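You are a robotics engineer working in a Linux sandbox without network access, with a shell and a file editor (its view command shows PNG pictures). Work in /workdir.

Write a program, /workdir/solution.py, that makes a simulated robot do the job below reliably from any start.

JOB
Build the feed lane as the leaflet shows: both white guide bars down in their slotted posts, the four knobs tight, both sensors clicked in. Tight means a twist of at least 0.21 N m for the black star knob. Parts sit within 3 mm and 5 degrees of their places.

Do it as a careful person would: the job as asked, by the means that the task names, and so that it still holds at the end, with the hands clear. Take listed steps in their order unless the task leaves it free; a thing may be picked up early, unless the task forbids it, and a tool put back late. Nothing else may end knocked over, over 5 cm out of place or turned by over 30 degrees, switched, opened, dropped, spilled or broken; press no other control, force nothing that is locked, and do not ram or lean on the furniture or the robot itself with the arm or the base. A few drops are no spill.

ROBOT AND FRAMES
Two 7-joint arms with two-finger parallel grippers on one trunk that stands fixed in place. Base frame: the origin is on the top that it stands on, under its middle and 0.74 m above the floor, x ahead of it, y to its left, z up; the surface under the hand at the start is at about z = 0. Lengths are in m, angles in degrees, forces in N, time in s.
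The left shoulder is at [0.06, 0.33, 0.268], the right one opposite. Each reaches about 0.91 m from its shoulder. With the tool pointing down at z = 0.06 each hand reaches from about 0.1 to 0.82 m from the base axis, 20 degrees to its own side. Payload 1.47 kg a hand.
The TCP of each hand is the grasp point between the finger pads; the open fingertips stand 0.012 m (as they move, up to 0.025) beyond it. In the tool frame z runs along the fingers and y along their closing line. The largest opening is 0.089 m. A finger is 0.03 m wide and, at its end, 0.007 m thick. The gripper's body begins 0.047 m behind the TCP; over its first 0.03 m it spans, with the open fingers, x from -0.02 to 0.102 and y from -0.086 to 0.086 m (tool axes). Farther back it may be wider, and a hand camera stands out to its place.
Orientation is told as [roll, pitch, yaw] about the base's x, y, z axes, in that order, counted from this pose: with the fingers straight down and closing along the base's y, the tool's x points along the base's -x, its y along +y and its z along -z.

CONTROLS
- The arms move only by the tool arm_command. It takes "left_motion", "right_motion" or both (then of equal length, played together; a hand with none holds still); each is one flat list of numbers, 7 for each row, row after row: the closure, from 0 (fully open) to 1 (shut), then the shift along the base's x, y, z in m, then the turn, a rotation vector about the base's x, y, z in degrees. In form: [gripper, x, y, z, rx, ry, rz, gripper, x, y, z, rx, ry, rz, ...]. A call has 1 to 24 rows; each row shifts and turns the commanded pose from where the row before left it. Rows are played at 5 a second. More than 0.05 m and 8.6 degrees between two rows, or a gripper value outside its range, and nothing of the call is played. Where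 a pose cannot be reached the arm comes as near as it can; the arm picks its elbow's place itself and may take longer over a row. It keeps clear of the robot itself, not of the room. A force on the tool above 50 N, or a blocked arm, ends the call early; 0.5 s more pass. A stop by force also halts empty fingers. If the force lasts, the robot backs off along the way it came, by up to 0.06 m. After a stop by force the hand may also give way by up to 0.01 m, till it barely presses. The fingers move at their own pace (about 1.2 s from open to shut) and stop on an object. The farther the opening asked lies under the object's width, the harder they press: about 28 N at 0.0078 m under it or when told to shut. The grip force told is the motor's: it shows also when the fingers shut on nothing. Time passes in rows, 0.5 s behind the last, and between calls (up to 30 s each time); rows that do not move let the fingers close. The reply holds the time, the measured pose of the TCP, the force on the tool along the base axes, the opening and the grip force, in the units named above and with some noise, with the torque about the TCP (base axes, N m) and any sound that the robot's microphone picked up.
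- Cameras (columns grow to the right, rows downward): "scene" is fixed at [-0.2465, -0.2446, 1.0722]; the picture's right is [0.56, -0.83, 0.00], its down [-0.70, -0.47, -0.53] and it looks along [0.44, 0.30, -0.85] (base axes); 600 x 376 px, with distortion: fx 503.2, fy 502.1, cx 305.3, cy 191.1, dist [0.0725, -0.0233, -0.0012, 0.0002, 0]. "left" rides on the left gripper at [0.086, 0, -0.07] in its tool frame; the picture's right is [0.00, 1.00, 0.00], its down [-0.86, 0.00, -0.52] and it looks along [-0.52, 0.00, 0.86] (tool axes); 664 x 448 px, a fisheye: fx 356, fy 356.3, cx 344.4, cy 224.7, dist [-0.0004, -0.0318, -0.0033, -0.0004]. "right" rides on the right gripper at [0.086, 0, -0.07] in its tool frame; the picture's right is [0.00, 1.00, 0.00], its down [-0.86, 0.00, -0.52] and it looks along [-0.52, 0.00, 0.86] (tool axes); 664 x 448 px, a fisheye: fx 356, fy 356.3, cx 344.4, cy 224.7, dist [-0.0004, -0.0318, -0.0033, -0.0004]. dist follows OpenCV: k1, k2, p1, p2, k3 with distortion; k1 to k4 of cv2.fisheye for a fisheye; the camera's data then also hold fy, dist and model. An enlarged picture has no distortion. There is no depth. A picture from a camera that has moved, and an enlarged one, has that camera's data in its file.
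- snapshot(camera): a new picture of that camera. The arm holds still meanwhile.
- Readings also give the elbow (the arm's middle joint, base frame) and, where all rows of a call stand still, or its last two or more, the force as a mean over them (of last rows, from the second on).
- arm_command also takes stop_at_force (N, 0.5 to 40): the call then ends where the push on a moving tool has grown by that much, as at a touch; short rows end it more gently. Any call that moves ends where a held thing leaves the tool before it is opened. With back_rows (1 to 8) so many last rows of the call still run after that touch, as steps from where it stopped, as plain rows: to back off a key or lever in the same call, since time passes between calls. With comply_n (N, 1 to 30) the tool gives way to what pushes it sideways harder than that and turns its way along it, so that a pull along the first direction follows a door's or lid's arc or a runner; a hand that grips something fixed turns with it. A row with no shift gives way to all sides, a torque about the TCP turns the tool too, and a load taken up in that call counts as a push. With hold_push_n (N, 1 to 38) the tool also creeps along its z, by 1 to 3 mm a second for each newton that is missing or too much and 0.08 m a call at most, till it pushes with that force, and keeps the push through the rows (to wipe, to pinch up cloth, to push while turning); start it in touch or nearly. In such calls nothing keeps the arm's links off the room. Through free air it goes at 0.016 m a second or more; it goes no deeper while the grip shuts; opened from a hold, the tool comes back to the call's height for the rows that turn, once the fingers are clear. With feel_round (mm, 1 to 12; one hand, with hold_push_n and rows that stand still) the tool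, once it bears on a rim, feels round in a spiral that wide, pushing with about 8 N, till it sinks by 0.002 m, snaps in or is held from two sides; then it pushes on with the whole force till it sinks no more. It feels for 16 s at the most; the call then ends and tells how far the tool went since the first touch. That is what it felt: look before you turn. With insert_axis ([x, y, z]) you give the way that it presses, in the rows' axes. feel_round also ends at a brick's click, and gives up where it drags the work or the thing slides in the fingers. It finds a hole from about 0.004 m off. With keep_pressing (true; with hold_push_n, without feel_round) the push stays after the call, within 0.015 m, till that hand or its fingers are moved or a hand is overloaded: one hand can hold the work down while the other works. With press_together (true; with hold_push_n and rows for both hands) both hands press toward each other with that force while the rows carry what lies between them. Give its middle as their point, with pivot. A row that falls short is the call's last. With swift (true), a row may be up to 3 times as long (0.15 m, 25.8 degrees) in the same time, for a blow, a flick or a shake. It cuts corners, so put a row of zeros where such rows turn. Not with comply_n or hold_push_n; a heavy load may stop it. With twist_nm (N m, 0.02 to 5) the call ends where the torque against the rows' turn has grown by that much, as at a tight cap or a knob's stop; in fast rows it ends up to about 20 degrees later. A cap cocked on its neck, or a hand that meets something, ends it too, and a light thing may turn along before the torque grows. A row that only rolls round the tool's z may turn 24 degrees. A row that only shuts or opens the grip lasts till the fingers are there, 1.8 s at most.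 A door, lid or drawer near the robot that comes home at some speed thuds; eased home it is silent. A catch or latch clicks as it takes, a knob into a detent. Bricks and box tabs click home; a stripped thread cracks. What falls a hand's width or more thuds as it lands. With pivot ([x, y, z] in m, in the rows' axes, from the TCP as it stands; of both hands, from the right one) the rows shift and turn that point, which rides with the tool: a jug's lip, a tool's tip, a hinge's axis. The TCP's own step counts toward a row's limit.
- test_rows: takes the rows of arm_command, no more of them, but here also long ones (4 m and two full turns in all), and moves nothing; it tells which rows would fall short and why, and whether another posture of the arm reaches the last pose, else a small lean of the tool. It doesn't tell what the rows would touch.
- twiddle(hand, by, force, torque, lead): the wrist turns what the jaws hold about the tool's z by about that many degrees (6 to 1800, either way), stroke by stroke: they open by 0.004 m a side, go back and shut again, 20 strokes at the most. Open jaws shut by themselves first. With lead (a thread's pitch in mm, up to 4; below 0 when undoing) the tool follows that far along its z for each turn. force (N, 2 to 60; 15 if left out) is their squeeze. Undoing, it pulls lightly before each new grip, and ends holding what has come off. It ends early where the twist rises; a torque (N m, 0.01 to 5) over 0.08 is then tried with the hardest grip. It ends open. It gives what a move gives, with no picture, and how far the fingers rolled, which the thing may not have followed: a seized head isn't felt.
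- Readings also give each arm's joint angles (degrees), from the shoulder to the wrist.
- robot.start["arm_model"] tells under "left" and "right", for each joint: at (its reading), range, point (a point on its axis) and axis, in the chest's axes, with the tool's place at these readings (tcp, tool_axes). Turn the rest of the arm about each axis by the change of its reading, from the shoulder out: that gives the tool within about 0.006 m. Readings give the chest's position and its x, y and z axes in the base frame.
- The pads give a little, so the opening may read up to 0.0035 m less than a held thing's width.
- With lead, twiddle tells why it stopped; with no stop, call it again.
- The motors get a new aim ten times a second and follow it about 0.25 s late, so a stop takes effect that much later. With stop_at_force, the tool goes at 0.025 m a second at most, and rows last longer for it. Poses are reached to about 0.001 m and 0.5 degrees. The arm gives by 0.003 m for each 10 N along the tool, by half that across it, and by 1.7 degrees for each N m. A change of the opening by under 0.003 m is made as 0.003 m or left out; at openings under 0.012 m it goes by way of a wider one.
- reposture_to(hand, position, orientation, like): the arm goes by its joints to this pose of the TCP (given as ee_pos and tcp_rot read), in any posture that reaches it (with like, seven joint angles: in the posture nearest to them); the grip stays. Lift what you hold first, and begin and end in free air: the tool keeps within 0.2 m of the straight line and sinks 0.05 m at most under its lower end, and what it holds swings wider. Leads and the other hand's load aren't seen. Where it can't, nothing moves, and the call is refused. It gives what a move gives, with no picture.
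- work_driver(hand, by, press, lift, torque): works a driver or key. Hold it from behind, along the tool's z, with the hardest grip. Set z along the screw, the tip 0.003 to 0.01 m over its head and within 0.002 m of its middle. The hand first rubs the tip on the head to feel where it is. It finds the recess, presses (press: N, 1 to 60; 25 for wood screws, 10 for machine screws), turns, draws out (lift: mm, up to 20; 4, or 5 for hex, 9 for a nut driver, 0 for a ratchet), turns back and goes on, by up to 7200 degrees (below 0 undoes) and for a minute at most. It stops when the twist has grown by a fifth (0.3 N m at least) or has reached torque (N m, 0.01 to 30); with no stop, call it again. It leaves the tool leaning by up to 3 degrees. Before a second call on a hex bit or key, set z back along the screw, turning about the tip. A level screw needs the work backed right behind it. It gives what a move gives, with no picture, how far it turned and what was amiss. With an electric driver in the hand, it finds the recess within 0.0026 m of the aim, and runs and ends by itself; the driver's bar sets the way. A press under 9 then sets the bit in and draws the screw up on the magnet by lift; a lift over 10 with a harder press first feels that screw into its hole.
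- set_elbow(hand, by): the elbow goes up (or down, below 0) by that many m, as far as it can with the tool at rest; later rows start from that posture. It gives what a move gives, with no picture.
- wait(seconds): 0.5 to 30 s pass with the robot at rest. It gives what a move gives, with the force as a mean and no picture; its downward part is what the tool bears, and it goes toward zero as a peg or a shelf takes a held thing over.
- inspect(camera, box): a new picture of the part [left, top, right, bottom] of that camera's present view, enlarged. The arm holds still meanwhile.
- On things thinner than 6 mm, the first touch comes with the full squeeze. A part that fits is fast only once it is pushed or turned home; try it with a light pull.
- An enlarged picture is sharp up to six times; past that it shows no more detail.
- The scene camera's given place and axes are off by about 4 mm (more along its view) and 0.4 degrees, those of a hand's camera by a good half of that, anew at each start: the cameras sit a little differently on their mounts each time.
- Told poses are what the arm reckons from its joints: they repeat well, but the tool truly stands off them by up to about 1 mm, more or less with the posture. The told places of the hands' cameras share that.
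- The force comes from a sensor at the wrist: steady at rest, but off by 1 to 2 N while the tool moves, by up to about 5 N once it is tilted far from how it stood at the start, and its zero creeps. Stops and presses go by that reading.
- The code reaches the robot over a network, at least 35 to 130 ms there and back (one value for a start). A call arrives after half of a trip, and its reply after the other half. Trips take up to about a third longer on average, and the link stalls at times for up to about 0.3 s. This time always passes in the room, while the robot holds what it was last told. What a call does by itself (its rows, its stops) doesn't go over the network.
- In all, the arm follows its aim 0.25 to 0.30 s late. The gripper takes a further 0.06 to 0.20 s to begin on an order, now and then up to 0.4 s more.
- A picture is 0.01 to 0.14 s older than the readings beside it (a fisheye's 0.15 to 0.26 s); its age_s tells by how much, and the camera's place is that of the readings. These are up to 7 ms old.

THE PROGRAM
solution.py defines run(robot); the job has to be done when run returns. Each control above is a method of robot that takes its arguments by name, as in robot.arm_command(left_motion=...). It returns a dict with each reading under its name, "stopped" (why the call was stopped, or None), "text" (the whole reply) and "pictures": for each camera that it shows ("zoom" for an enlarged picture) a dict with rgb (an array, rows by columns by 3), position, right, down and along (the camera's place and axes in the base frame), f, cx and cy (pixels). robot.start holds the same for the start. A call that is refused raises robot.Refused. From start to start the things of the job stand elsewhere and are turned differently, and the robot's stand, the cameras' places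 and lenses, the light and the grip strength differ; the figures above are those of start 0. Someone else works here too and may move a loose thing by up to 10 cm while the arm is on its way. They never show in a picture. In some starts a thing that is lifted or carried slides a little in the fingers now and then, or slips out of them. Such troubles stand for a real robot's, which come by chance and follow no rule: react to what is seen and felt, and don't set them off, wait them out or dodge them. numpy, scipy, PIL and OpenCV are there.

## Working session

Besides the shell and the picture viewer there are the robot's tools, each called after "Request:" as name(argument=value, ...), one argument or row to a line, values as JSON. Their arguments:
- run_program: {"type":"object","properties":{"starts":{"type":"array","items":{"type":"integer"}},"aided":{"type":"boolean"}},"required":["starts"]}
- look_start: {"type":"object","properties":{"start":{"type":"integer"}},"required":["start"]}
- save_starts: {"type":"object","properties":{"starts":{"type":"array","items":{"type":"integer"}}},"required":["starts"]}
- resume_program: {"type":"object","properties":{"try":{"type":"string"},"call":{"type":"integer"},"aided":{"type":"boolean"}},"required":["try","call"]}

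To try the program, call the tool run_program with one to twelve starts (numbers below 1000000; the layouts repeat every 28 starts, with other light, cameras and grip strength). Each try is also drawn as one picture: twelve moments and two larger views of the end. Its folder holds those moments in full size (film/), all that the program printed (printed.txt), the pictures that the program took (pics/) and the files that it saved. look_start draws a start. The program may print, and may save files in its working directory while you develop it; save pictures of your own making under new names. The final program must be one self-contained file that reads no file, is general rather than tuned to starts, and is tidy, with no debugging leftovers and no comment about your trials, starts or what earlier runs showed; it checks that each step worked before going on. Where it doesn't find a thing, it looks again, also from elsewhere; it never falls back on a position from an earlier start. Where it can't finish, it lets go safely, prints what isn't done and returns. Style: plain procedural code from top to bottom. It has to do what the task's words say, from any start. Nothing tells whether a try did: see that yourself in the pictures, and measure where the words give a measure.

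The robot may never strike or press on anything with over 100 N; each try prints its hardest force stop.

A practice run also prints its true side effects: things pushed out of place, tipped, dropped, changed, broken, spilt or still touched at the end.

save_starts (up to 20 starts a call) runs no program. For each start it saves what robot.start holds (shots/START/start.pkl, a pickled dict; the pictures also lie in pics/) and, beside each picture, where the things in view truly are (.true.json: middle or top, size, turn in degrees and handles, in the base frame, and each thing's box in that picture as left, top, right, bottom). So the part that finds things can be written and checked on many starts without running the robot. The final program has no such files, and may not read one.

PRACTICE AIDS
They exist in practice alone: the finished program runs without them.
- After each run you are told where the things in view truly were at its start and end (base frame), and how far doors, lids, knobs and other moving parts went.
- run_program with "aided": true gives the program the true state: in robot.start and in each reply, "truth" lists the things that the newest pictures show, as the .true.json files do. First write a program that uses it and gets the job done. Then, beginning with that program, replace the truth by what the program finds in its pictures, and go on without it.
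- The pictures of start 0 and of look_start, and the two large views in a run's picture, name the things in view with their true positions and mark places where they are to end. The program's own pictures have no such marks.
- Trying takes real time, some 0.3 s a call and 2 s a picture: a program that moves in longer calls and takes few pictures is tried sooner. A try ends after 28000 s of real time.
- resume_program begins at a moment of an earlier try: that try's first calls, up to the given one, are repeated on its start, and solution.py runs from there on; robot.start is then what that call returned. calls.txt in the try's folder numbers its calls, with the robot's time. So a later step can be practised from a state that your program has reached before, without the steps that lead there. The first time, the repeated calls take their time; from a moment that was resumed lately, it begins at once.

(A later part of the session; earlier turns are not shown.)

Request:
run_program(
  starts=[159,168,142,143,144,145,146,147,148,149,150,151],
)

```text
start 159: the program ran to its end; ended at 2046 s after 914 calls; force stops 0; side effects: none; picture: runs/034_start159/film.png
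truly, at the start (base frame, m): green slide strip middle [0.384, 0.177, 0.008], turned -88.0 degrees; white guide bar middle [0.298, 0.389, 0.05], turned 4.0 degrees; blue bridge middle [0.486, 0.454, 0.006], turned -88.0 degrees; green slide strip middle [0.44, 0.223, 0.008], turned -83.0 degrees; white guide bar middle [0.321, -0.103, 0.05], turned 4.0 degrees; blue bridge middle [0.418, -0.174, 0.006], turned -95.0 degrees; slotted post middle [0.374, 0.583, 0.052], turned 10.0 degrees; slotted post middle [0.247, 0.453, 0.052], turned -149.0 degrees; slotted post middle [0.352, -0.257, 0.052], turned 166.0 degrees; slotted post middle [0.578, -0.129, 0.052], turned 64.0 degrees; red stop block middle [0.499, 0.541, 0.028], turned 105.0 degrees; orange sensor middle [0.445, 0.065, 0.013], turned 11.0 degrees; orange sensor middle [0.407, -0.335, 0.013], turned 165.0 degrees; black star knob middle [0.277, 0.636, 0.012], turned -133.0 degrees; black star knob middle [0.157, 0.612, 0.012], turned -146.0 degrees; black star knob middle [0.2, -0.321, 0.012], turned 0.0 degrees
truly, at the end (base frame, m): green slide strip middle [0.265, 0.15, 0.019], turned -90.0 degrees; white guide bar middle [0.338, 0.15, 0.066], turned 90.0 degrees; blue bridge middle [0.286, 0.317, 0.122], turned -90.0 degrees; green slide strip middle [0.305, 0.15, 0.019], turned -90.0 degrees; white guide bar middle [0.234, 0.151, 0.066], turned 90.0 degrees; blue bridge middle [0.286, -0.016, 0.122], turned -90.0 degrees; slotted post middle [0.337, 0.309, 0.063], turned 91.0 degrees; slotted post middle [0.233, 0.309, 0.063], turned 90.0 degrees; slotted post middle [0.233, -0.009, 0.063], turned -91.0 degrees; slotted post middle [0.337, -0.009, 0.063], turned -90.0 degrees; red stop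 block middle [0.285, -0.015, 0.039], turned 90.0 degrees; orange sensor middle [0.286, 0.317, 0.131], turned -79.0 degrees; orange sensor middle [0.286, -0.016, 0.131], turned 96.0 degrees; black star knob middle [0.337, 0.316, 0.14], turned -170.0 degrees; black star knob middle [0.233, 0.316, 0.14], turned -164.0 degrees; black star knob middle [0.233, -0.016, 0.14], turned -19.0 degrees
115 s: The left hand takes the strip at [0.441 0.222 0.008].
154 s: The strip is on its seat.
154 s: The left hand takes the sensor at [0.446 0.065 0.013].
220 s: The left hand takes the bar at [0.299 0.389 0.049].
285 s: The left hand pushes the strip at [0.385 0.177 0.008].
345 s: The left hand takes the strip at [0.389 0.257 0.007].
387 s: The left hand takes the strip at [0.445 0.15  0.008].
424 s: The strip is on its seat.
424 s: The left hand takes the block at [0.5   0.541 0.027].
461 s: The block is on its seat.
461 s: The right hand takes the post at [ 0.354 -0.258  0.052].
544 s: The post is on its seat.
544 s: The right hand takes the post at [ 0.579 -0.129  0.052].
604 s: The post is on its seat.
604 s: The left hand takes the post at [0.248 0.452 0.052].
666 s: The post is on its seat.
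666 s: The left hand takes the post at [0.375 0.581 0.053].
728 s: The post is on its seat.
728 s: The right hand takes the bar at [ 0.322 -0.104  0.049].
778 s: The bar is on its seat.
778 s: The left hand takes the bar at [0.145 0.06  0.049].
821 s: The bar is on its seat.
821 s: The right hand takes the bridge at [ 0.42  -0.176  0.006].
857 s: The bridge is on its seat.
857 s: The left hand takes the bridge at [0.488 0.453 0.006].
893 s: The bridge is on its seat.
893 s: The left hand takes the knob at [ 0.201 -0.322  0.012].
941 s: The knob is on its seat.
1115 s: The left hand takes the knob at [0.158 0.611 0.012].
1156 s: The knob is on its seat.
1426 s: The left hand takes the knob at [0.278 0.635 0.012].
1459 s: The knob is on its seat.
1648 s: The left hand takes the knob at [ 0.142 -0.237  0.012].
1693 s: The right hand takes the knob at [ 0.34  -0.135  0.012].
1735 s: The knob is on its seat.
1906 s: The left hand takes the sensor at [ 0.407 -0.335  0.013].
1960 s: The sensor is on its seat.
1969 s: The right hand takes the sensor at [ 0.25  -0.21   0.013].
1986 s: Trouble: there is no room round the sensor.
1989 s: The right hand takes the sensor at [ 0.251 -0.21   0.013].
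2026 s: The sensor is on its seat.
The feed lane is built.

start 168: the program ran to its end; ended at 2218 s after 996 calls; force stops 0; side effects: none; picture: runs/034_start168/film.png
truly, at the start (base frame, m): green slide strip middle [0.367, 0.18, 0.008], turned -90.0 degrees; white guide bar middle [0.233, 0.433, 0.05], turned 2.0 degrees; blue bridge middle [0.428, 0.612, 0.006], turned 104.0 degrees; green slide strip middle [0.417, 0.207, 0.008], turned -85.0 degrees; white guide bar middle [0.269, -0.054, 0.05], turned -8.0 degrees; blue bridge middle [0.494, -0.204, 0.006], turned 174.0 degrees; slotted post middle [0.112, 0.492, 0.052], turned -124.0 degrees; slotted post middle [0.395, 0.532, 0.052], turned -27.0 degrees; slotted post middle [0.264, -0.287, 0.052], turned -108.0 degrees; slotted post middle [0.123, 0.104, 0.052], turned -118.0 degrees; red stop block middle [0.293, 0.515, 0.028], turned 156.0 degrees; orange sensor middle [0.098, -0.124, 0.013], turned -19.0 degrees; orange sensor middle [0.37, -0.177, 0.013], turned -68.0 degrees; black star knob middle [0.015, 0.475, 0.012], turned 2.0 degrees; black star knob middle [0.216, 0.593, 0.012], turned -120.0 degrees; black star knob middle [0.093, 0.027, 0.012], turned 155.0 degrees
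truly, at the end (base frame, m): green slide strip middle [0.215, 0.2, 0.019], turned -90.0 degrees; white guide bar middle [0.287, 0.201, 0.066], turned -90.0 degrees; blue bridge middle [0.235, 0.366, 0.122], turned 90.0 degrees; green slide strip middle [0.255, 0.2, 0.019], turned -90.0 degrees; white guide bar middle [0.183, 0.2, 0.066], turned 90.0 degrees; blue bridge middle [0.235, 0.035, 0.122], turned 90.0 degrees; slotted post middle [0.183, 0.359, 0.063], turned 90.0 degrees; slotted post middle [0.286, 0.36, 0.063], turned 90.0 degrees; slotted post middle [0.183, 0.041, 0.063], turned -90.0 degrees; slotted post middle [0.286, 0.041, 0.063], turned -90.0 degrees; red stop block middle [0.235, 0.035, 0.039], turned 90.0 degrees; orange sensor middle [0.235, 0.366, 0.131], turned 94.0 degrees; orange sensor middle [0.235, 0.035, 0.131], turned -1.0 degrees; black star knob middle [0.183, 0.366, 0.14], turned -19.0 degrees; black star knob middle [0.287, 0.366, 0.14], turned -151.0 degrees; black star knob middle [0.183, 0.034, 0.14], turned 108.0 degrees
200 s: The right hand takes the strip at [0.368 0.179 0.008].
254 s: The strip is on its seat.
254 s: The left hand takes the strip at [0.418 0.207 0.008].
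304 s: The strip is on its seat.
304 s: The left hand takes the block at [0.293 0.515 0.027].
341 s: The block is on its seat.
341 s: The right hand takes the bar at [ 0.269 -0.054  0.049].
410 s: The right hand takes the post at [0.123 0.104 0.052].
472 s: The right hand takes the knob at [0.093 0.027 0.012].
494 s: Trouble: there is no room round the knob.
498 s: The right hand pushes the knob at [0.093 0.026 0.012].
567 s: The right hand takes the knob at [0.091 0.031 0.012].
624 s: The right hand takes the post at [ 0.263 -0.287  0.052].
680 s: The post is on its seat.
680 s: The left hand takes the post at [0.385 0.111 0.052].
742 s: The post is on its seat.
742 s: The left hand takes the post at [0.112 0.492 0.052].
849 s: The post is on its seat.
849 s: The left hand takes the post at [0.395 0.531 0.053].
899 s: The post is on its seat.
899 s: The right hand takes the bar at [ 0.34  -0.069  0.049].
954 s: The bar is on its seat.
954 s: The left hand takes the bar at [0.233 0.434 0.049].
1000 s: The bar is on its seat.
1000 s: The right hand takes the bridge at [ 0.494 -0.205  0.006].
1037 s: The bridge is on its seat.
1037 s: The left hand takes the bridge at [0.428 0.612 0.006].
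1071 s: The bridge is on its seat.
1071 s: The left hand takes the knob at [ 0.19  -0.189  0.012].
1120 s: The knob is on its seat.
1296 s: The right hand takes the knob at [ 0.264 -0.122  0.012].
1343 s: The knob is on its seat.
1504 s: The left hand takes the knob at [0.014 0.474 0.012].
1571 s: The left hand takes the knob at [0.385 0.216 0.012].
1606 s: The knob is on its seat.
1880 s: The left hand takes the knob at [0.216 0.594 0.012].
1916 s: The knob is on its seat.
2066 s: The right hand takes the sensor at [ 0.37  -0.176  0.013].
2107 s: The sensor is on its seat.
2120 s: The left hand takes the sensor at [ 0.099 -0.123  0.013].
2184 s: The sensor is on its seat.
The feed lane is built.

start 142: the program ran to its end; ended at 1775 s after 814 calls; force stops 0; side effects: none; picture: runs/034_start142/film.png
truly, at the start (base frame, m): green slide strip middle [0.35, -0.145, 0.008], turned -87.0 degrees; white guide bar middle [0.26, 0.027, 0.05], turned -6.0 degrees; blue bridge middle [0.422, 0.234, 0.006], turned 102.0 degrees; green slide strip middle [0.402, -0.137, 0.008], turned -92.0 degrees; white guide bar middle [0.314, -0.456, 0.05], turned 0.0 degrees; blue bridge middle [0.373, -0.551, 0.006], turned 87.0 degrees; slotted post middle [0.28, 0.141, 0.052], turned 166.0 degrees; slotted post middle [0.513, 0.091, 0.052], turned -76.0 degrees; slotted post middle [0.132, -0.527, 0.052], turned 18.0 degrees; slotted post middle [0.496, -0.543, 0.052], turned 41.0 degrees; red stop block middle [0.148, 0.118, 0.028], turned -128.0 degrees; orange sensor middle [0.277, -0.415, 0.013], turned 174.0 degrees; orange sensor middle [0.358, -0.634, 0.013], turned 95.0 degrees; black star knob middle [0.343, 0.317, 0.012], turned -142.0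 degrees; black star knob middle [0.44, 0.109, 0.012], turned 149.0 degrees; black star knob middle [0.216, -0.571, 0.012], turned 23.0 degrees
truly, at the end (base frame, m): green slide strip middle [0.215, -0.2, 0.019], turned -90.0 degrees; white guide bar middle [0.288, -0.201, 0.066], turned -90.0 degrees; blue bridge middle [0.234, -0.034, 0.122], turned 90.0 degrees; green slide strip middle [0.255, -0.2, 0.019], turned 90.0 degrees; white guide bar middle [0.183, -0.2, 0.066], turned 90.0 degrees; blue bridge middle [0.236, -0.366, 0.122], turned 90.0 degrees; slotted post middle [0.287, -0.041, 0.063], turned 91.0 degrees; slotted post middle [0.183, -0.041, 0.063], turned 89.0 degrees; slotted post middle [0.287, -0.359, 0.063], turned -91.0 degrees; slotted post middle [0.183, -0.359, 0.063], turned -90.0 degrees; red stop block middle [0.235, -0.364, 0.039], turned -90.0 degrees; orange sensor middle [0.234, -0.034, 0.131], turned 12.0 degrees; orange sensor middle [0.236, -0.366, 0.131], turned -92.0 degrees; black star knob middle [0.287, -0.034, 0.14], turned -167.0 degrees; black star knob middle [0.183, -0.034, 0.14], turned 128.0 degrees; black star knob middle [0.287, -0.366, 0.14], turned -6.0 degrees
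157 s: The left hand takes the strip at [ 0.349 -0.147  0.008].
198 s: The strip is on its seat.
198 s: The right hand takes the strip at [ 0.401 -0.138  0.008].
247 s: The strip is on its seat.
247 s: The right hand takes the block at [0.147 0.117 0.027].
285 s: The block is on its seat.
285 s: The right hand takes the post at [ 0.496 -0.543  0.052].
338 s: The post is on its seat.
338 s: The right hand takes the post at [ 0.13  -0.526  0.052].
390 s: The post is on its seat.
390 s: The left hand takes the post at [0.511 0.09  0.053].
449 s: The post is on its seat.
449 s: The left hand takes the post at [0.279 0.141 0.052].
512 s: The post is on its seat.
512 s: The right hand takes the bar at [ 0.312 -0.456  0.049].
561 s: The bar is on its seat.
561 s: The right hand takes the bar at [0.258 0.028 0.049].
596 s: The bar is on its seat.
596 s: The right hand takes the bridge at [ 0.371 -0.55   0.006].
634 s: The bridge is on its seat.
634 s: The left hand takes the bridge at [0.421 0.233 0.006].
673 s: The bridge is on its seat.
673 s: The right hand takes the knob at [ 0.223 -0.635  0.012].
714 s: The knob is on its seat.
986 s: The right hand takes the knob at [ 0.214 -0.57   0.012].
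1020 s: The knob is on its seat.
1184 s: The left hand takes the knob at [0.439 0.109 0.012].
1223 s: The knob is on its seat.
1405 s: The left hand takes the knob at [0.342 0.317 0.012].
1437 s: The knob is on its seat.
1618 s: The right hand takes the sensor at [ 0.357 -0.633  0.013].
1656 s: The sensor is on its seat.
1668 s: The right hand takes the sensor at [ 0.276 -0.415  0.014].
1715 s: The left hand takes the sensor at [0.385 0.055 0.013].
1758 s: The sensor is on its seat.
The feed lane is built.

start 143: the program ran to its end; ended at 1954 s after 947 calls; force stops 0; side effects: none; picture: runs/034_start143/film.png
truly, at the start (base frame, m): green slide strip middle [0.348, 0.19, 0.008], turned -97.0 degrees; white guide bar middle [0.227, 0.42, 0.05], turned -2.0 degrees; blue bridge middle [0.464, 0.499, 0.006], turned -110.0 degrees; green slide strip middle [0.409, 0.279, 0.008], turned -86.0 degrees; white guide bar middle [0.396, -0.052, 0.05], turned 1.0 degrees; blue bridge middle [0.42, -0.119, 0.006], turned -78.0 degrees; slotted post middle [0.077, 0.161, 0.052], turned -78.0 degrees; slotted post middle [0.279, 0.502, 0.052], turned -123.0 degrees; slotted post middle [0.206, -0.142, 0.052], turned 55.0 degrees; slotted post middle [0.078, -0.115, 0.052], turned 96.0 degrees; red stop block middle [0.131, 0.551, 0.028], turned 153.0 degrees; orange sensor middle [0.417, 0.068, 0.013], turned -12.0 degrees; orange sensor middle [0.332, -0.285, 0.013], turned 136.0 degrees; black star knob middle [0.261, 0.563, 0.012], turned 93.0 degrees; black star knob middle [0.212, 0.704, 0.012], turned -167.0 degrees; black star knob middle [0.204, -0.227, 0.012], turned -121.0 degrees
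truly, at the end (base frame, m): green slide strip middle [0.215, 0.2, 0.019], turned -90.0 degrees; white guide bar middle [0.183, 0.201, 0.066], turned -90.0 degrees; blue bridge middle [0.235, 0.365, 0.122], turned 90.0 degrees; green slide strip middle [0.256, 0.2, 0.019], turned -90.0 degrees; white guide bar middle [0.287, 0.2, 0.066], turned 90.0 degrees; blue bridge middle [0.236, 0.035, 0.122], turned -90.0 degrees; slotted post middle [0.183, 0.36, 0.063], turned 90.0 degrees; slotted post middle [0.287, 0.359, 0.063], turned 90.0 degrees; slotted post middle [0.183, 0.041, 0.063], turned -88.0 degrees; slotted post middle [0.287, 0.041, 0.063], turned -90.0 degrees; red stop block middle [0.235, 0.034, 0.039], turned 90.0 degrees; orange sensor middle [0.235, 0.365, 0.131], turned -75.0 degrees; orange sensor middle [0.236, 0.035, 0.131], turned -89.0 degrees; black star knob middle [0.183, 0.366, 0.14], turned 147.0 degrees; black star knob middle [0.287, 0.366, 0.14], turned 153.0 degrees; black star knob middle [0.183, 0.034, 0.14], turned -148.0 degrees
255 s: The right hand takes the strip at [0.349 0.189 0.008].
264 s: Trouble: there is no room round the strip.
267 s: The right hand takes the strip at [0.349 0.191 0.007].
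309 s: The strip is on its seat.
309 s: The left hand takes the strip at [0.411 0.278 0.008].
349 s: The strip is on its seat.
349 s: The left hand takes the block at [0.132 0.551 0.027].
389 s: The block is on its seat.
389 s: The left hand takes the post at [ 0.205 -0.142  0.053].
478 s: The post is on its seat.
478 s: The left hand takes the post at [ 0.078 -0.115  0.052].
542 s: The post is on its seat.
542 s: The left hand takes the post at [0.078 0.16  0.052].
599 s: The post is on its seat.
599 s: The left hand takes the post at [0.28  0.502 0.052].
643 s: The post is on its seat.
643 s: The left hand takes the bar at [0.228 0.421 0.049].
691 s: The bar is on its seat.
715 s: The left hand takes the bar at [ 0.397 -0.05   0.049].
757 s: The bar is on its seat.
757 s: The right hand takes the bridge at [ 0.421 -0.12   0.006].
805 s: The bridge is on its seat.
805 s: The left hand takes the bridge at [0.465 0.498 0.006].
848 s: The bridge is on its seat.
848 s: The left hand takes the knob at [ 0.202 -0.228  0.012].
894 s: The knob is on its seat.
1057 s: The right hand takes the knob at [ 0.29  -0.146  0.012].
1106 s: The knob is on its seat.
1272 s: The left hand takes the knob at [0.26  0.563 0.012].
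1295 s: Trouble: the fingers did not close on the knob as expected.
1307 s: The left hand takes the knob at [0.169 0.558 0.012].
1346 s: The knob is on its seat.
1617 s: The left hand takes the knob at [0.213 0.704 0.012].
1654 s: The knob is on its seat.
1805 s: The left hand takes the sensor at [ 0.332 -0.284  0.013].
1848 s: The sensor is on its seat.
1859 s: The left hand takes the sensor at [0.418 0.068 0.013].
1901 s: The left hand takes the sensor at [0.385 0.125 0.013].
1935 s: The sensor is on its seat.
The feed lane is built.

start 144: the program ran to its end; ended at 1977 s after 890 calls; force stops 0; side effects: none; picture: runs/034_start144/film.png
truly, at the start (base frame, m): green slide strip middle [0.41, -0.189, 0.008], turned -90.0 degrees; white guide bar middle [0.438, 0.009, 0.05], turned -2.0 degrees; blue bridge middle [0.141, -0.014, 0.006], turned -25.0 degrees; green slide strip middle [0.452, -0.18, 0.008], turned -89.0 degrees; white guide bar middle [0.252, -0.48, 0.05], turned 2.0 degrees; blue bridge middle [0.373, -0.614, 0.006], turned -43.0 degrees; slotted post middle [0.137, 0.217, 0.052], turned -90.0 degrees; slotted post middle [0.511, 0.215, 0.052], turned -36.0 degrees; slotted post middle [0.082, -0.559, 0.052], turned -174.0 degrees; slotted post middle [0.245, -0.624, 0.052], turned -140.0 degrees; red stop block middle [0.537, 0.151, 0.028], turned 111.0 degrees; orange sensor middle [0.564, -0.687, 0.013], turned -27.0 degrees; orange sensor middle [0.56, -0.544, 0.013], turned -47.0 degrees; black star knob middle [0.376, 0.071, 0.012], turned 115.0 degrees; black star knob middle [0.379, 0.202, 0.012], turned -121.0 degrees; black star knob middle [0.223, -0.706, 0.012], turned 2.0 degrees
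truly, at the end (base frame, m): green slide strip middle [0.305, -0.25, 0.019], turned -90.0 degrees; white guide bar middle [0.234, -0.252, 0.066], turned -90.0 degrees; blue bridge middle [0.286, -0.083, 0.122], turned -90.0 degrees; green slide strip middle [0.266, -0.25, 0.019], turned -90.0 degrees; white guide bar middle [0.338, -0.249, 0.066], turned -90.0 degrees; blue bridge middle [0.286, -0.416, 0.122], turned -90.0 degrees; slotted post middle [0.233, -0.091, 0.063], turned 92.0 degrees; slotted post middle [0.337, -0.09, 0.063], turned 91.0 degrees; slotted post middle [0.233, -0.41, 0.063], turned -90.0 degrees; slotted post middle [0.337, -0.409, 0.063], turned -91.0 degrees; red stop block middle [0.285, -0.415, 0.039], turned -90.0 degrees; orange sensor middle [0.286, -0.083, 0.131], turned 169.0 degrees; orange sensor middle [0.286, -0.416, 0.131], turned -79.0 degrees; black star knob middle [0.337, -0.084, 0.14], turned 94.0 degrees; black star knob middle [0.233, -0.084, 0.14], turned -148.0 degrees; black star knob middle [0.233, -0.416, 0.14], turned -21.0 degrees
130 s: The right hand takes the strip at [ 0.41  -0.189  0.008].
173 s: The strip is on its seat.
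173 s: The right hand takes the strip at [ 0.452 -0.18   0.008].
209 s: The strip is on its seat.
209 s: The left hand takes the block at [0.536 0.151 0.027].
276 s: The block is on its seat.
276 s: The right hand takes the post at [ 0.243 -0.624  0.052].
357 s: The post is on its seat.
357 s: The right hand takes the post at [ 0.08  -0.559  0.052].
423 s: The post is on its seat.
423 s: The left hand takes the post at [0.511 0.215 0.052].
504 s: The post is on its seat.
504 s: The right hand takes the post at [0.134 0.218 0.053].
589 s: The post is on its seat.
589 s: The right hand takes the bar at [ 0.252 -0.481  0.049].
638 s: The bar is on its seat.
638 s: The left hand takes the bar at [0.435 0.008 0.049].
702 s: The bar is on its seat.
702 s: The right hand takes the bridge at [ 0.372 -0.615  0.006].
752 s: The bridge is on its seat.
752 s: The right hand takes the bridge at [ 0.137 -0.015  0.006].
794 s: The right hand takes the bridge at [0.265 0.05  0.006].
828 s: The bridge is on its seat.
828 s: The right hand takes the knob at [ 0.351 -0.771  0.012].
864 s: The knob is on its seat.
1036 s: The right hand takes the knob at [ 0.222 -0.706  0.012].
1074 s: The knob is on its seat.
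1348 s: The right hand takes the knob at [0.375 0.072 0.012].
1381 s: The knob is on its seat.
1543 s: The left hand takes the knob at [0.378 0.203 0.012].
1591 s: The knob is on its seat.
1762 s: The right hand takes the sensor at [ 0.565 -0.687  0.013].
1810 s: The left hand takes the sensor at [ 0.445 -0.145  0.013].
1849 s: The sensor is on its seat.
1863 s: The right hand takes the sensor at [ 0.56  -0.544  0.013].
1911 s: The right hand takes the sensor at [ 0.445 -0.145  0.013].
1963 s: The sensor is on its seat.
The feed lane is built.

start 145: the program ran to its end; ended at 1960 s after 898 calls; force stops 0; side effects: none; picture: runs/034_start145/film.png
truly, at the start (base frame, m): green slide strip middle [0.412, -0.151, 0.008], turned -92.0 degrees; white guide bar middle [0.38, 0.104, 0.05], turned 0.0 degrees; blue bridge middle [0.283, 0.361, 0.006], turned 116.0 degrees; green slide strip middle [0.467, -0.138, 0.008], turned -83.0 degrees; white guide bar middle [0.376, -0.411, 0.05], turned -1.0 degrees; blue bridge middle [0.377, -0.548, 0.006], turned 39.0 degrees; slotted post middle [0.247, 0.182, 0.052], turned -25.0 degrees; slotted post middle [0.419, 0.034, 0.052], turned -176.0 degrees; slotted post middle [0.005, -0.22, 0.052], turned -36.0 degrees; slotted post middle [0.448, -0.689, 0.052], turned -112.0 degrees; red stop block middle [0.121, -0.113, 0.028], turned -106.0 degrees; orange sensor middle [0.227, -0.479, 0.013], turned -66.0 degrees; orange sensor middle [0.38, -0.306, 0.027], turned 46.0 degrees; black star knob middle [0.391, 0.221, 0.012], turned 109.0 degrees; black star knob middle [0.468, 0.257, 0.012], turned -96.0 degrees; black star knob middle [0.155, -0.223, 0.012], turned -147.0 degrees
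truly, at the end (base frame, m): green slide strip middle [0.265, -0.151, 0.019], turned -90.0 degrees; white guide bar middle [0.338, -0.148, 0.066], turned 90.0 degrees; blue bridge middle [0.285, 0.015, 0.122], turned 90.0 degrees; green slide strip middle [0.305, -0.15, 0.019], turned -90.0 degrees; white guide bar middle [0.233, -0.149, 0.066], turned 90.0 degrees; blue bridge middle [0.286, -0.316, 0.122], turned 90.0 degrees; slotted post middle [0.337, 0.009, 0.063], turned 90.0 degrees; slotted post middle [0.233, 0.009, 0.063], turned 90.0 degrees; slotted post middle [0.337, -0.308, 0.063], turned -90.0 degrees; slotted post middle [0.233, -0.309, 0.063], turned -90.0 degrees; red stop block middle [0.285, -0.315, 0.039], turned -90.0 degrees; orange sensor middle [0.286, -0.316, 0.131], turned -51.0 degrees; orange sensor middle [0.285, 0.015, 0.131], turned -14.0 degrees; black star knob middle [0.233, 0.016, 0.14], turned 83.0 degrees; black star knob middle [0.337, 0.016, 0.14], turned -120.0 degrees; black star knob middle [0.337, -0.316, 0.14], turned -176.0 degrees
135 s: The right hand takes the strip at [ 0.41  -0.15   0.008].
177 s: The strip is on its seat.
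177 s: The right hand takes the strip at [ 0.465 -0.137  0.008].
217 s: The strip is on its seat.
217 s: The right hand takes the block at [ 0.119 -0.112  0.027].
258 s: The block is on its seat.
258 s: The right hand takes the post at [ 0.447 -0.689  0.052].
341 s: The post is on its seat.
341 s: The left hand takes the post at [ 0.005 -0.219  0.052].
406 s: The post is on its seat.
406 s: The left hand takes the post at [0.418 0.035 0.052].
471 s: The post is on its seat.
471 s: The right hand takes the post at [0.246 0.183 0.052].
523 s: The post is on its seat.
523 s: The right hand takes the bar at [ 0.374 -0.41   0.049].
570 s: The bar is on its seat.
570 s: The right hand takes the bar at [0.377 0.105 0.049].
616 s: The bar is on its seat.
616 s: The right hand takes the bridge at [ 0.376 -0.548  0.006].
653 s: The bridge is on its seat.
653 s: The left hand takes the bridge at [0.28  0.362 0.006].
669 s: Trouble: the fingers met something on the way to the bridge.
687 s: The left hand takes the bridge at [0.346 0.377 0.006].
729 s: The bridge is on its seat.
729 s: The right hand takes the knob at [ 0.511 -0.501  0.012].
770 s: The knob is on its seat.
1051 s: The left hand takes the knob at [ 0.153 -0.222  0.012].
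1106 s: The right hand takes the knob at [ 0.445 -0.105  0.012].
1153 s: The knob is on its seat.
1328 s: The left hand takes the knob at [0.388 0.221 0.012].
1364 s: The knob is on its seat.
1534 s: The left hand takes the knob at [0.466 0.258 0.012].
1566 s: The knob is on its seat.
1735 s: The right hand takes the sensor at [ 0.227 -0.479  0.013].
1754 s: Trouble: stopped in row 4 (right hand): the held thing left the tool; the commanded pose is now the measured one.
1765 s: The right hand takes the sensor at [ 0.236 -0.481  0.013].
1786 s: Trouble: stopped in row 7 (right hand): the held thing left the tool; the commanded pose is now the measured one.
1799 s: The right hand takes the sensor at [ 0.38  -0.306  0.027].
1840 s: The sensor is on its seat.
1849 s: The right hand takes the sensor at [ 0.263 -0.499  0.013].
1896 s: The right hand takes the sensor at [ 0.445 -0.105  0.013].
1944 s: The sensor is on its seat.
The feed lane is built.

start 146: the program ran to its end; ended at 1946 s after 934 calls; force stops 0; side effects: none; picture: runs/034_start146/film.png
truly, at the start (base frame, m): green slide strip middle [0.385, -0.24, 0.008], turned -91.0 degrees; white guide bar middle [0.372, 0.022, 0.05], turned 3.0 degrees; blue bridge middle [0.355, 0.106, 0.006], turned 103.0 degrees; green slide strip middle [0.458, -0.245, 0.008], turned -82.0 degrees; white guide bar middle [0.401, -0.521, 0.05], turned -2.0 degrees; blue bridge middle [0.137, -0.483, 0.006], turned -11.0 degrees; slotted post middle [0.53, 0.132, 0.052], turned -47.0 degrees; slotted post middle [0.38, 0.2, 0.052], turned 18.0 degrees; slotted post middle [0.422, -0.741, 0.052], turned -133.0 degrees; slotted post middle [0.503, -0.604, 0.052], turned 105.0 degrees; red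 stop block middle [0.461, -0.061, 0.028], turned 48.0 degrees; orange sensor middle [0.335, -0.589, 0.013], turned 133.0 degrees; orange sensor middle [0.295, -0.68, 0.013], turned -157.0 degrees; black star knob middle [0.083, 0.07, 0.012], turned 116.0 degrees; black star knob middle [0.422, 0.266, 0.012], turned 54.0 degrees; black star knob middle [0.09, -0.669, 0.012], turned 177.0 degrees
truly, at the end (base frame, m): green slide strip middle [0.265, -0.25, 0.019], turned -90.0 degrees; white guide bar middle [0.233, -0.251, 0.066], turned 90.0 degrees; blue bridge middle [0.285, -0.083, 0.122], turned 90.0 degrees; green slide strip middle [0.305, -0.25, 0.019], turned -90.0 degrees; white guide bar middle [0.338, -0.251, 0.066], turned -90.0 degrees; blue bridge middle [0.286, -0.416, 0.122], turned 90.0 degrees; slotted post middle [0.337, -0.091, 0.063], turned 91.0 degrees; slotted post middle [0.233, -0.091, 0.063], turned 90.0 degrees; slotted post middle [0.337, -0.409, 0.063], turned -91.0 degrees; slotted post middle [0.233, -0.409, 0.063], turned -90.0 degrees; red stop block middle [0.285, -0.415, 0.039], turned 90.0 degrees; orange sensor middle [0.285, -0.083, 0.131], turned 90.0 degrees; orange sensor middle [0.286, -0.416, 0.131], turned 91.0 degrees; black star knob middle [0.337, -0.084, 0.14], turned 98.0 degrees; black star knob middle [0.233, -0.084, 0.14], turned 33.0 degrees; black star knob middle [0.337, -0.416, 0.14], turned 153.0 degrees
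122 s: The right hand takes the strip at [ 0.458 -0.247  0.008].
161 s: The strip is on its seat.
161 s: The right hand pushes the strip at [ 0.384 -0.241  0.008].
216 s: The right hand takes the strip at [ 0.388 -0.153  0.008].
274 s: The left hand takes the strip at [0.205 0.109 0.008].
321 s: The strip is on its seat.
321 s: The right hand takes the block at [ 0.461 -0.061  0.027].
386 s: Trouble: the block is not on its seat.
401 s: The right hand takes the block at [ 0.285 -0.416  0.038].
440 s: The block is on its seat.
440 s: The right hand takes the post at [ 0.42  -0.743  0.052].
513 s: The post is on its seat.
513 s: The right hand takes the post at [ 0.501 -0.606  0.052].
559 s: The post is on its seat.
559 s: The left hand takes the post at [0.53  0.131 0.052].
616 s: The post is on its seat.
616 s: The left hand takes the post at [0.381 0.199 0.052].
660 s: The post is on its seat.
660 s: The right hand takes the bar at [ 0.4   -0.523  0.049].
714 s: The bar is on its seat.
714 s: The left hand takes the bar at [0.37  0.021 0.049].
758 s: The bar is on its seat.
758 s: The right hand takes the bridge at [ 0.135 -0.485  0.006].
816 s: The bridge is on its seat.
816 s: The left hand takes the bridge at [0.355 0.106 0.006].
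870 s: The bridge is on its seat.
870 s: The right hand takes the knob at [ 0.087 -0.671  0.012].
911 s: The knob is on its seat.
1082 s: The right hand takes the knob at [ 0.067 -0.603  0.012].
1122 s: The knob is on its seat.
1398 s: The left hand takes the knob at [0.42  0.268 0.012].
1428 s: The knob is on its seat.
1590 s: The right hand takes the knob at [0.082 0.07  0.012].
1631 s: The right hand takes the knob at [0.295 0.034 0.012].
1663 s: The knob is on its seat.
1824 s: The right hand takes the sensor at [ 0.295 -0.681  0.013].
1863 s: The sensor is on its seat.
1873 s: The right hand takes the sensor at [ 0.335 -0.59   0.013].
1928 s: The sensor is on its seat.
The feed lane is built.

start 147: the program ran to its end; ended at 2000 s after 878 calls; force stops 0; side effects: none; picture: runs/034_start147/film.png
truly, at the start (base frame, m): green slide strip middle [0.394, -0.225, 0.008], turned -91.0 degrees; white guide bar middle [0.329, -0.026, 0.05], turned -8.0 degrees; blue bridge middle [0.438, 0.108, 0.006], turned -99.0 degrees; green slide strip middle [0.469, -0.256, 0.008], turned -89.0 degrees; white guide bar middle [0.366, -0.537, 0.05], turned -1.0 degrees; blue bridge middle [0.421, -0.642, 0.006], turned 91.0 degrees; slotted post middle [0.143, 0.089, 0.052], turned -34.0 degrees; slotted post middle [0.247, 0.235, 0.052], turned -4.0 degrees; slotted post middle [0.271, -0.647, 0.052], turned -96.0 degrees; slotted post middle [0.566, -0.625, 0.052], turned 173.0 degrees; red stop block middle [0.269, 0.053, 0.028], turned -18.0 degrees; orange sensor middle [0.041, -0.443, 0.013], turned 113.0 degrees; orange sensor middle [0.188, -0.405, 0.013], turned -147.0 degrees; black star knob middle [0.233, 0.166, 0.012],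 turned 36.0 degrees; black star knob middle [0.487, 0.188, 0.012], turned 61.0 degrees; black star knob middle [0.437, -0.724, 0.012], turned -104.0 degrees
truly, at the end (base frame, m): green slide strip middle [0.265, -0.251, 0.019], turned -90.0 degrees; white guide bar middle [0.232, -0.251, 0.066], turned -90.0 degrees; blue bridge middle [0.286, -0.084, 0.122], turned -90.0 degrees; green slide strip middle [0.305, -0.25, 0.019], turned -90.0 degrees; white guide bar middle [0.337, -0.25, 0.066], turned -90.0 degrees; blue bridge middle [0.285, -0.416, 0.122], turned 90.0 degrees; slotted post middle [0.337, -0.091, 0.063], turned 91.0 degrees; slotted post middle [0.233, -0.091, 0.063], turned 89.0 degrees; slotted post middle [0.337, -0.408, 0.063], turned -90.0 degrees; slotted post middle [0.233, -0.41, 0.063], turned -90.0 degrees; red stop block middle [0.285, -0.415, 0.039], turned -90.0 degrees; orange sensor middle [0.286, -0.084, 0.131], turned 167.0 degrees; orange sensor middle [0.285, -0.416, 0.131], turned 146.0 degrees; black star knob middle [0.337, -0.084, 0.14], turned 19.0 degrees; black star knob middle [0.233, -0.084, 0.14], turned 34.0 degrees; black star knob middle [0.337, -0.416, 0.14], turned -131.0 degrees
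150 s: The right hand takes the strip at [ 0.466 -0.256  0.008].
192 s: The strip is on its seat.
192 s: The right hand takes the strip at [ 0.394 -0.225  0.008].
227 s: The strip is on its seat.
227 s: The right hand takes the block at [0.268 0.054 0.027].
266 s: The block is on its seat.
266 s: The right hand pushes the sensor at [ 0.188 -0.406  0.013].
324 s: The right hand takes the post at [ 0.27  -0.646  0.052].
403 s: The post is on its seat.
403 s: The right hand takes the post at [ 0.563 -0.624  0.053].
463 s: The post is on its seat.
463 s: The right hand takes the post at [0.141 0.091 0.052].
538 s: The post is on its seat.
538 s: The right hand takes the post at [0.245 0.236 0.052].
601 s: The post is on its seat.
601 s: The right hand takes the bar at [ 0.363 -0.536  0.049].
648 s: The bar is on its seat.
648 s: The left hand takes the bar at [ 0.328 -0.024  0.049].
706 s: The bar is on its seat.
706 s: The right hand takes the bridge at [ 0.419 -0.642  0.006].
752 s: The bridge is on its seat.
752 s: The left hand takes the bridge at [0.437 0.108 0.006].
790 s: The bridge is on its seat.
790 s: The right hand takes the knob at [ 0.434 -0.723  0.012].
825 s: The knob is on its seat.
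998 s: The right hand takes the knob at [ 0.07  -0.538  0.012].
1034 s: The knob is on its seat.
1310 s: The right hand takes the knob at [0.231 0.167 0.012].
1350 s: The knob is on its seat.
1513 s: The left hand takes the knob at [0.487 0.188 0.012].
1554 s: The knob is on its seat.
1723 s: The right hand takes the sensor at [ 0.04  -0.443  0.013].
1775 s: The left hand takes the sensor at [ 0.445 -0.145  0.013].
1818 s: The sensor is on its seat.
1831 s: The right hand takes the sensor at [ 0.177 -0.405  0.013].
1860 s: Trouble: the arm did not take the planned posture.
1863 s: The right hand takes the sensor at [ 0.177 -0.405  0.013].
1920 s: The right hand takes the sensor at [0.295 0.035 0.013].
1927 s: Trouble: the sensor is not where it was seen.
1937 s: The left hand takes the sensor at [0.296 0.045 0.013].
1975 s: The sensor is on its seat.
The feed lane is built.

start 148: the program ran to its end; ended at 2099 s after 1045 calls; force stops 0; side effects: none; picture: runs/034_start148/film.png
truly, at the start (base frame, m): green slide strip middle [0.398, -0.175, 0.008], turned -94.0 degrees; white guide bar middle [0.367, 0.048, 0.05], turned -4.0 degrees; blue bridge middle [0.365, 0.333, 0.006], turned -74.0 degrees; green slide strip middle [0.459, -0.205, 0.008], turned -85.0 degrees; white guide bar middle [0.36, -0.45, 0.05], turned 3.0 degrees; blue bridge middle [0.519, -0.527, 0.006], turned -83.0 degrees; slotted post middle [0.371, 0.171, 0.052], turned 142.0 degrees; slotted post middle [0.227, 0.136, 0.052], turned 15.0 degrees; slotted post middle [0.312, -0.623, 0.052], turned 18.0 degrees; slotted post middle [0.644, -0.527, 0.052], turned -23.0 degrees; red stop block middle [0.535, 0.244, 0.028], turned 13.0 degrees; orange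 sensor middle [0.293, -0.519, 0.013], turned -15.0 degrees; orange sensor middle [0.416, -0.72, 0.013], turned -3.0 degrees; black star knob middle [0.532, 0.111, 0.012], turned -149.0 degrees; black star knob middle [0.144, -0.001, 0.012], turned 27.0 degrees; black star knob middle [0.192, -0.662, 0.012], turned -139.0 degrees
truly, at the end (base frame, m): green slide strip middle [0.305, -0.2, 0.019], turned -90.0 degrees; white guide bar middle [0.337, -0.201, 0.066], turned -90.0 degrees; blue bridge middle [0.286, -0.035, 0.122], turned -90.0 degrees; green slide strip middle [0.264, -0.2, 0.019], turned -90.0 degrees; white guide bar middle [0.232, -0.199, 0.066], turned 90.0 degrees; blue bridge middle [0.285, -0.366, 0.122], turned -90.0 degrees; slotted post middle [0.337, -0.041, 0.063], turned 92.0 degrees; slotted post middle [0.233, -0.041, 0.063], turned 89.0 degrees; slotted post middle [0.233, -0.359, 0.063], turned -90.0 degrees; slotted post middle [0.337, -0.359, 0.063], turned -90.0 degrees; red stop block middle [0.285, -0.365, 0.039], turned -90.0 degrees; orange sensor middle [0.286, -0.035, 0.131], turned -168.0 degrees; orange sensor middle [0.285, -0.366, 0.131], turned 91.0 degrees; black star knob middle [0.337, -0.034, 0.14], turned -168.0 degrees; black star knob middle [0.233, -0.034, 0.14], turned 3.0 degrees; black star knob middle [0.233, -0.366, 0.14], turned -159.0 degrees
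185 s: The right hand takes the strip at [ 0.458 -0.205  0.008].
231 s: The strip is on its seat.
231 s: The right hand takes the strip at [ 0.397 -0.177  0.008].
272 s: The strip is on its seat.
272 s: The left hand takes the block at [0.534 0.243 0.027].
298 s: Trouble: stopped (left hand): the held thing left the tool; the commanded pose is now the measured one.
314 s: The left hand takes the block at [0.703 0.155 0.01 ].
378 s: The right hand takes the block at [ 0.13  -0.155  0.011].
440 s: The right hand takes the block at [ 0.43  -0.306  0.027].
486 s: The block is on its seat.
486 s: The right hand takes the post at [ 0.311 -0.623  0.053].
543 s: The post is on its seat.
543 s: The right hand takes the post at [ 0.644 -0.526  0.052].
591 s: The post is on its seat.
591 s: The right hand takes the post at [0.226 0.135 0.052].
649 s: The post is on its seat.
649 s: The left hand takes the post at [0.37  0.17  0.052].
724 s: The post is on its seat.
724 s: The right hand takes the bar at [ 0.359 -0.45   0.049].
772 s: The bar is on its seat.
772 s: The right hand takes the bar at [0.364 0.048 0.049].
814 s: The bar is on its seat.
814 s: The right hand takes the bridge at [ 0.518 -0.527  0.006].
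852 s: The bridge is on its seat.
852 s: The left hand takes the bridge at [0.363 0.332 0.006].
890 s: The bridge is on its seat.
890 s: The right hand takes the knob at [ 0.191 -0.662  0.012].
928 s: The knob is on its seat.
1204 s: The right hand takes the knob at [ 0.142 -0.     0.012].
1239 s: The knob is on its seat.
1409 s: The left hand takes the knob at [0.53  0.111 0.012].
1447 s: The knob is on its seat.
1622 s: The right hand takes the knob at [ 0.007 -0.41   0.012].
1674 s: The right hand takes the knob at [ 0.445 -0.125  0.012].
1692 s: Trouble: stopped (right hand): the held thing left the tool; the commanded pose is now the measured one.
1700 s: The right hand takes the knob at [ 0.494 -0.089  0.012].
1739 s: The knob is on its seat.
1913 s: The right hand takes the sensor at [ 0.416 -0.72   0.013].
1952 s: The sensor is on its seat.
1961 s: The right hand takes the sensor at [ 0.293 -0.519  0.013].
1988 s: Trouble: stopped (right hand): the held thing left the tool; the commanded pose is now the measured one.
1995 s: The right hand takes the sensor at [ 0.416 -0.27   0.013].
2038 s: The left hand takes the sensor at [0.295 0.085 0.013].
2084 s: The sensor is on its seat.
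The feed lane is built.

start 149: the program ran to its end; ended at 1966 s after 884 calls; force stops 0; side effects: none; picture: runs/034_start149/film.png
truly, at the start (base frame, m): green slide strip middle [0.408, 0.03, 0.008], turned -84.0 degrees; white guide bar middle [0.375, 0.293, 0.05], turned 0.0 degrees; blue bridge middle [0.107, 0.462, 0.006], turned -110.0 degrees; green slide strip middle [0.463, 0.052, 0.008], turned -88.0 degrees; white guide bar middle [0.437, -0.218, 0.05], turned -1.0 degrees; blue bridge middle [0.283, -0.422, 0.006], turned -152.0 degrees; slotted post middle [0.516, 0.537, 0.052], turned 2.0 degrees; slotted post middle [0.283, 0.511, 0.052], turned 2.0 degrees; slotted post middle [0.391, -0.306, 0.052], turned -32.0 degrees; slotted post middle [0.516, -0.36, 0.052], turned -41.0 degrees; red stop block middle [0.161, 0.283, 0.028], turned 160.0 degrees; orange sensor middle [0.05, -0.232, 0.013], turned 166.0 degrees; orange sensor middle [0.281, -0.3, 0.013], turned -130.0 degrees; black star knob middle [0.441, 0.43, 0.012], turned -150.0 degrees; black star knob middle [0.252, 0.35, 0.012], turned 164.0 degrees; black star knob middle [0.052, -0.158, 0.012], turned 123.0 degrees
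truly, at the end (base frame, m): green slide strip middle [0.305, 0.049, 0.019], turned -90.0 degrees; white guide bar middle [0.232, 0.051, 0.066], turned 90.0 degrees; blue bridge middle [0.285, 0.216, 0.122], turned 90.0 degrees; green slide strip middle [0.265, 0.051, 0.019], turned -90.0 degrees; white guide bar middle [0.337, 0.049, 0.066], turned -90.0 degrees; blue bridge middle [0.285, -0.116, 0.122], turned -90.0 degrees; slotted post middle [0.233, 0.209, 0.063], turned 89.0 degrees; slotted post middle [0.338, 0.209, 0.063], turned 90.0 degrees; slotted post middle [0.233, -0.109, 0.063], turned -89.0 degrees; slotted post middle [0.337, -0.109, 0.063], turned -90.0 degrees; red stop block middle [0.285, -0.114, 0.039], turned 90.0 degrees; orange sensor middle [0.285, 0.216, 0.131], turned -96.0 degrees; orange sensor middle [0.285, -0.116, 0.131], turned 146.0 degrees; black star knob middle [0.233, 0.216, 0.14], turned 179.0 degrees; black star knob middle [0.337, 0.216, 0.14], turned 138.0 degrees; black star knob middle [0.233, -0.116, 0.14], turned 103.0 degrees
120 s: The left hand takes the strip at [0.409 0.03  0.008].
157 s: The strip is on its seat.
157 s: The left hand takes the strip at [0.461 0.052 0.008].
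195 s: The strip is on its seat.
195 s: The right hand takes the block at [0.161 0.283 0.027].
243 s: The right hand takes the block at [ 0.445 -0.04   0.027].
277 s: The block is on its seat.
277 s: The right hand takes the post at [ 0.514 -0.36   0.052].
332 s: The post is on its seat.
332 s: The right hand takes the post at [ 0.388 -0.306  0.052].
376 s: The post is on its seat.
376 s: The left hand takes the post at [0.283 0.511 0.053].
426 s: The post is on its seat.
426 s: The left hand takes the post at [0.517 0.537 0.052].
500 s: The post is on its seat.
500 s: The right hand takes the bar at [ 0.434 -0.219  0.049].
554 s: The bar is on its seat.
554 s: The left hand takes the bar at [0.375 0.293 0.049].
598 s: The bar is on its seat.
598 s: The right hand takes the bridge at [ 0.281 -0.422  0.006].
638 s: The bridge is on its seat.
638 s: The left hand takes the bridge at [0.106 0.461 0.006].
665 s: Trouble: the arm did not take the planned posture.
669 s: The left hand takes the bridge at [0.106 0.461 0.006].
694 s: Trouble: the arm did not take the planned posture.
697 s: The left hand takes the bridge at [0.106 0.461 0.006].
755 s: The left hand takes the bridge at [0.445 0.155 0.006].
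798 s: The bridge is on its seat.
798 s: The left hand takes the knob at [ 0.231 -0.218  0.012].
837 s: The knob is on its seat.
1012 s: The left hand takes the knob at [ 0.05  -0.158  0.012].
1049 s: The knob is on its seat.
1222 s: The left hand takes the knob at [0.251 0.35  0.012].
1253 s: Trouble: the arm did not take the planned posture.
1256 s: The left hand takes the knob at [0.251 0.35  0.012].
1302 s: The left hand takes the knob at [0.445 0.065 0.012].
1337 s: The knob is on its seat.
1503 s: The left hand takes the knob at [0.442 0.429 0.012].
1539 s: The knob is on its seat.
1720 s: The right hand takes the sensor at [ 0.049 -0.232  0.013].
1796 s: The sensor is on its seat.
1806 s: The left hand takes the sensor at [ 0.28  -0.301  0.013].
1842 s: Trouble: stopped in row 9 (left hand): the held thing left the tool; the commanded pose is now the measured one.
1864 s: The right hand takes the sensor at [ 0.29  -0.276  0.013].
1911 s: The right hand takes the sensor at [ 0.445 -0.04   0.013].
1946 s: The sensor is on its seat.
The feed lane is built.

start 150: the program ran to its end; ended at 1780 s after 780 calls; force stops 0; side effects: none; picture: runs/034_start150/film.png
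truly, at the start (base frame, m): green slide strip middle [0.4, 0.12, 0.008], turned -94.0 degrees; white guide bar middle [0.342, 0.309, 0.05], turned 0.0 degrees; blue bridge middle [0.369, 0.41, 0.006], turned -67.0 degrees; green slide strip middle [0.481, 0.04, 0.008], turned -92.0 degrees; white guide bar middle [0.35, -0.226, 0.05], turned 3.0 degrees; blue bridge middle [0.512, -0.341, 0.006], turned 108.0 degrees; slotted post middle [0.378, 0.53, 0.052], turned -125.0 degrees; slotted post middle [0.234, 0.406, 0.052], turned 94.0 degrees; slotted post middle [0.162, -0.097, 0.052], turned -110.0 degrees; slotted post middle [0.324, -0.46, 0.052], turned 108.0 degrees; red stop block middle [0.608, 0.403, 0.028], turned 87.0 degrees; orange sensor middle [0.227, -0.376, 0.013], turned -128.0 degrees; orange sensor middle [0.077, -0.183, 0.013], turned 30.0 degrees; black star knob middle [0.221, 0.51, 0.012], turned 16.0 degrees; black star knob middle [0.093, 0.188, 0.012], turned 84.0 degrees; black star knob middle [0.306, -0.392, 0.012], turned -35.0 degrees
truly, at the end (base frame, m): green slide strip middle [0.265, 0.051, 0.019], turned -90.0 degrees; white guide bar middle [0.233, 0.051, 0.066], turned 90.0 degrees; blue bridge middle [0.286, 0.216, 0.122], turned -90.0 degrees; green slide strip middle [0.305, 0.05, 0.019], turned -90.0 degrees; white guide bar middle [0.338, 0.052, 0.066], turned 90.0 degrees; blue bridge middle [0.286, -0.115, 0.122], turned 90.0 degrees; slotted post middle [0.233, 0.209, 0.063], turned 91.0 degrees; slotted post middle [0.337, 0.21, 0.063], turned 90.0 degrees; slotted post middle [0.233, -0.108, 0.063], turned -90.0 degrees; slotted post middle [0.337, -0.108, 0.063], turned -90.0 degrees; red stop block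 middle [0.285, -0.115, 0.039], turned 90.0 degrees; orange sensor middle [0.286, 0.216, 0.131], turned 170.0 degrees; orange sensor middle [0.286, -0.115, 0.131], turned 79.0 degrees; black star knob middle [0.233, 0.216, 0.14], turned -12.0 degrees; black star knob middle [0.337, 0.216, 0.14], turned 61.0 degrees; black star knob middle [0.337, -0.116, 0.14], turned -66.0 degrees
117 s: The left hand takes the strip at [0.48  0.039 0.008].
153 s: The strip is on its seat.
153 s: The left hand takes the strip at [0.401 0.12  0.008].
190 s: The strip is on its seat.
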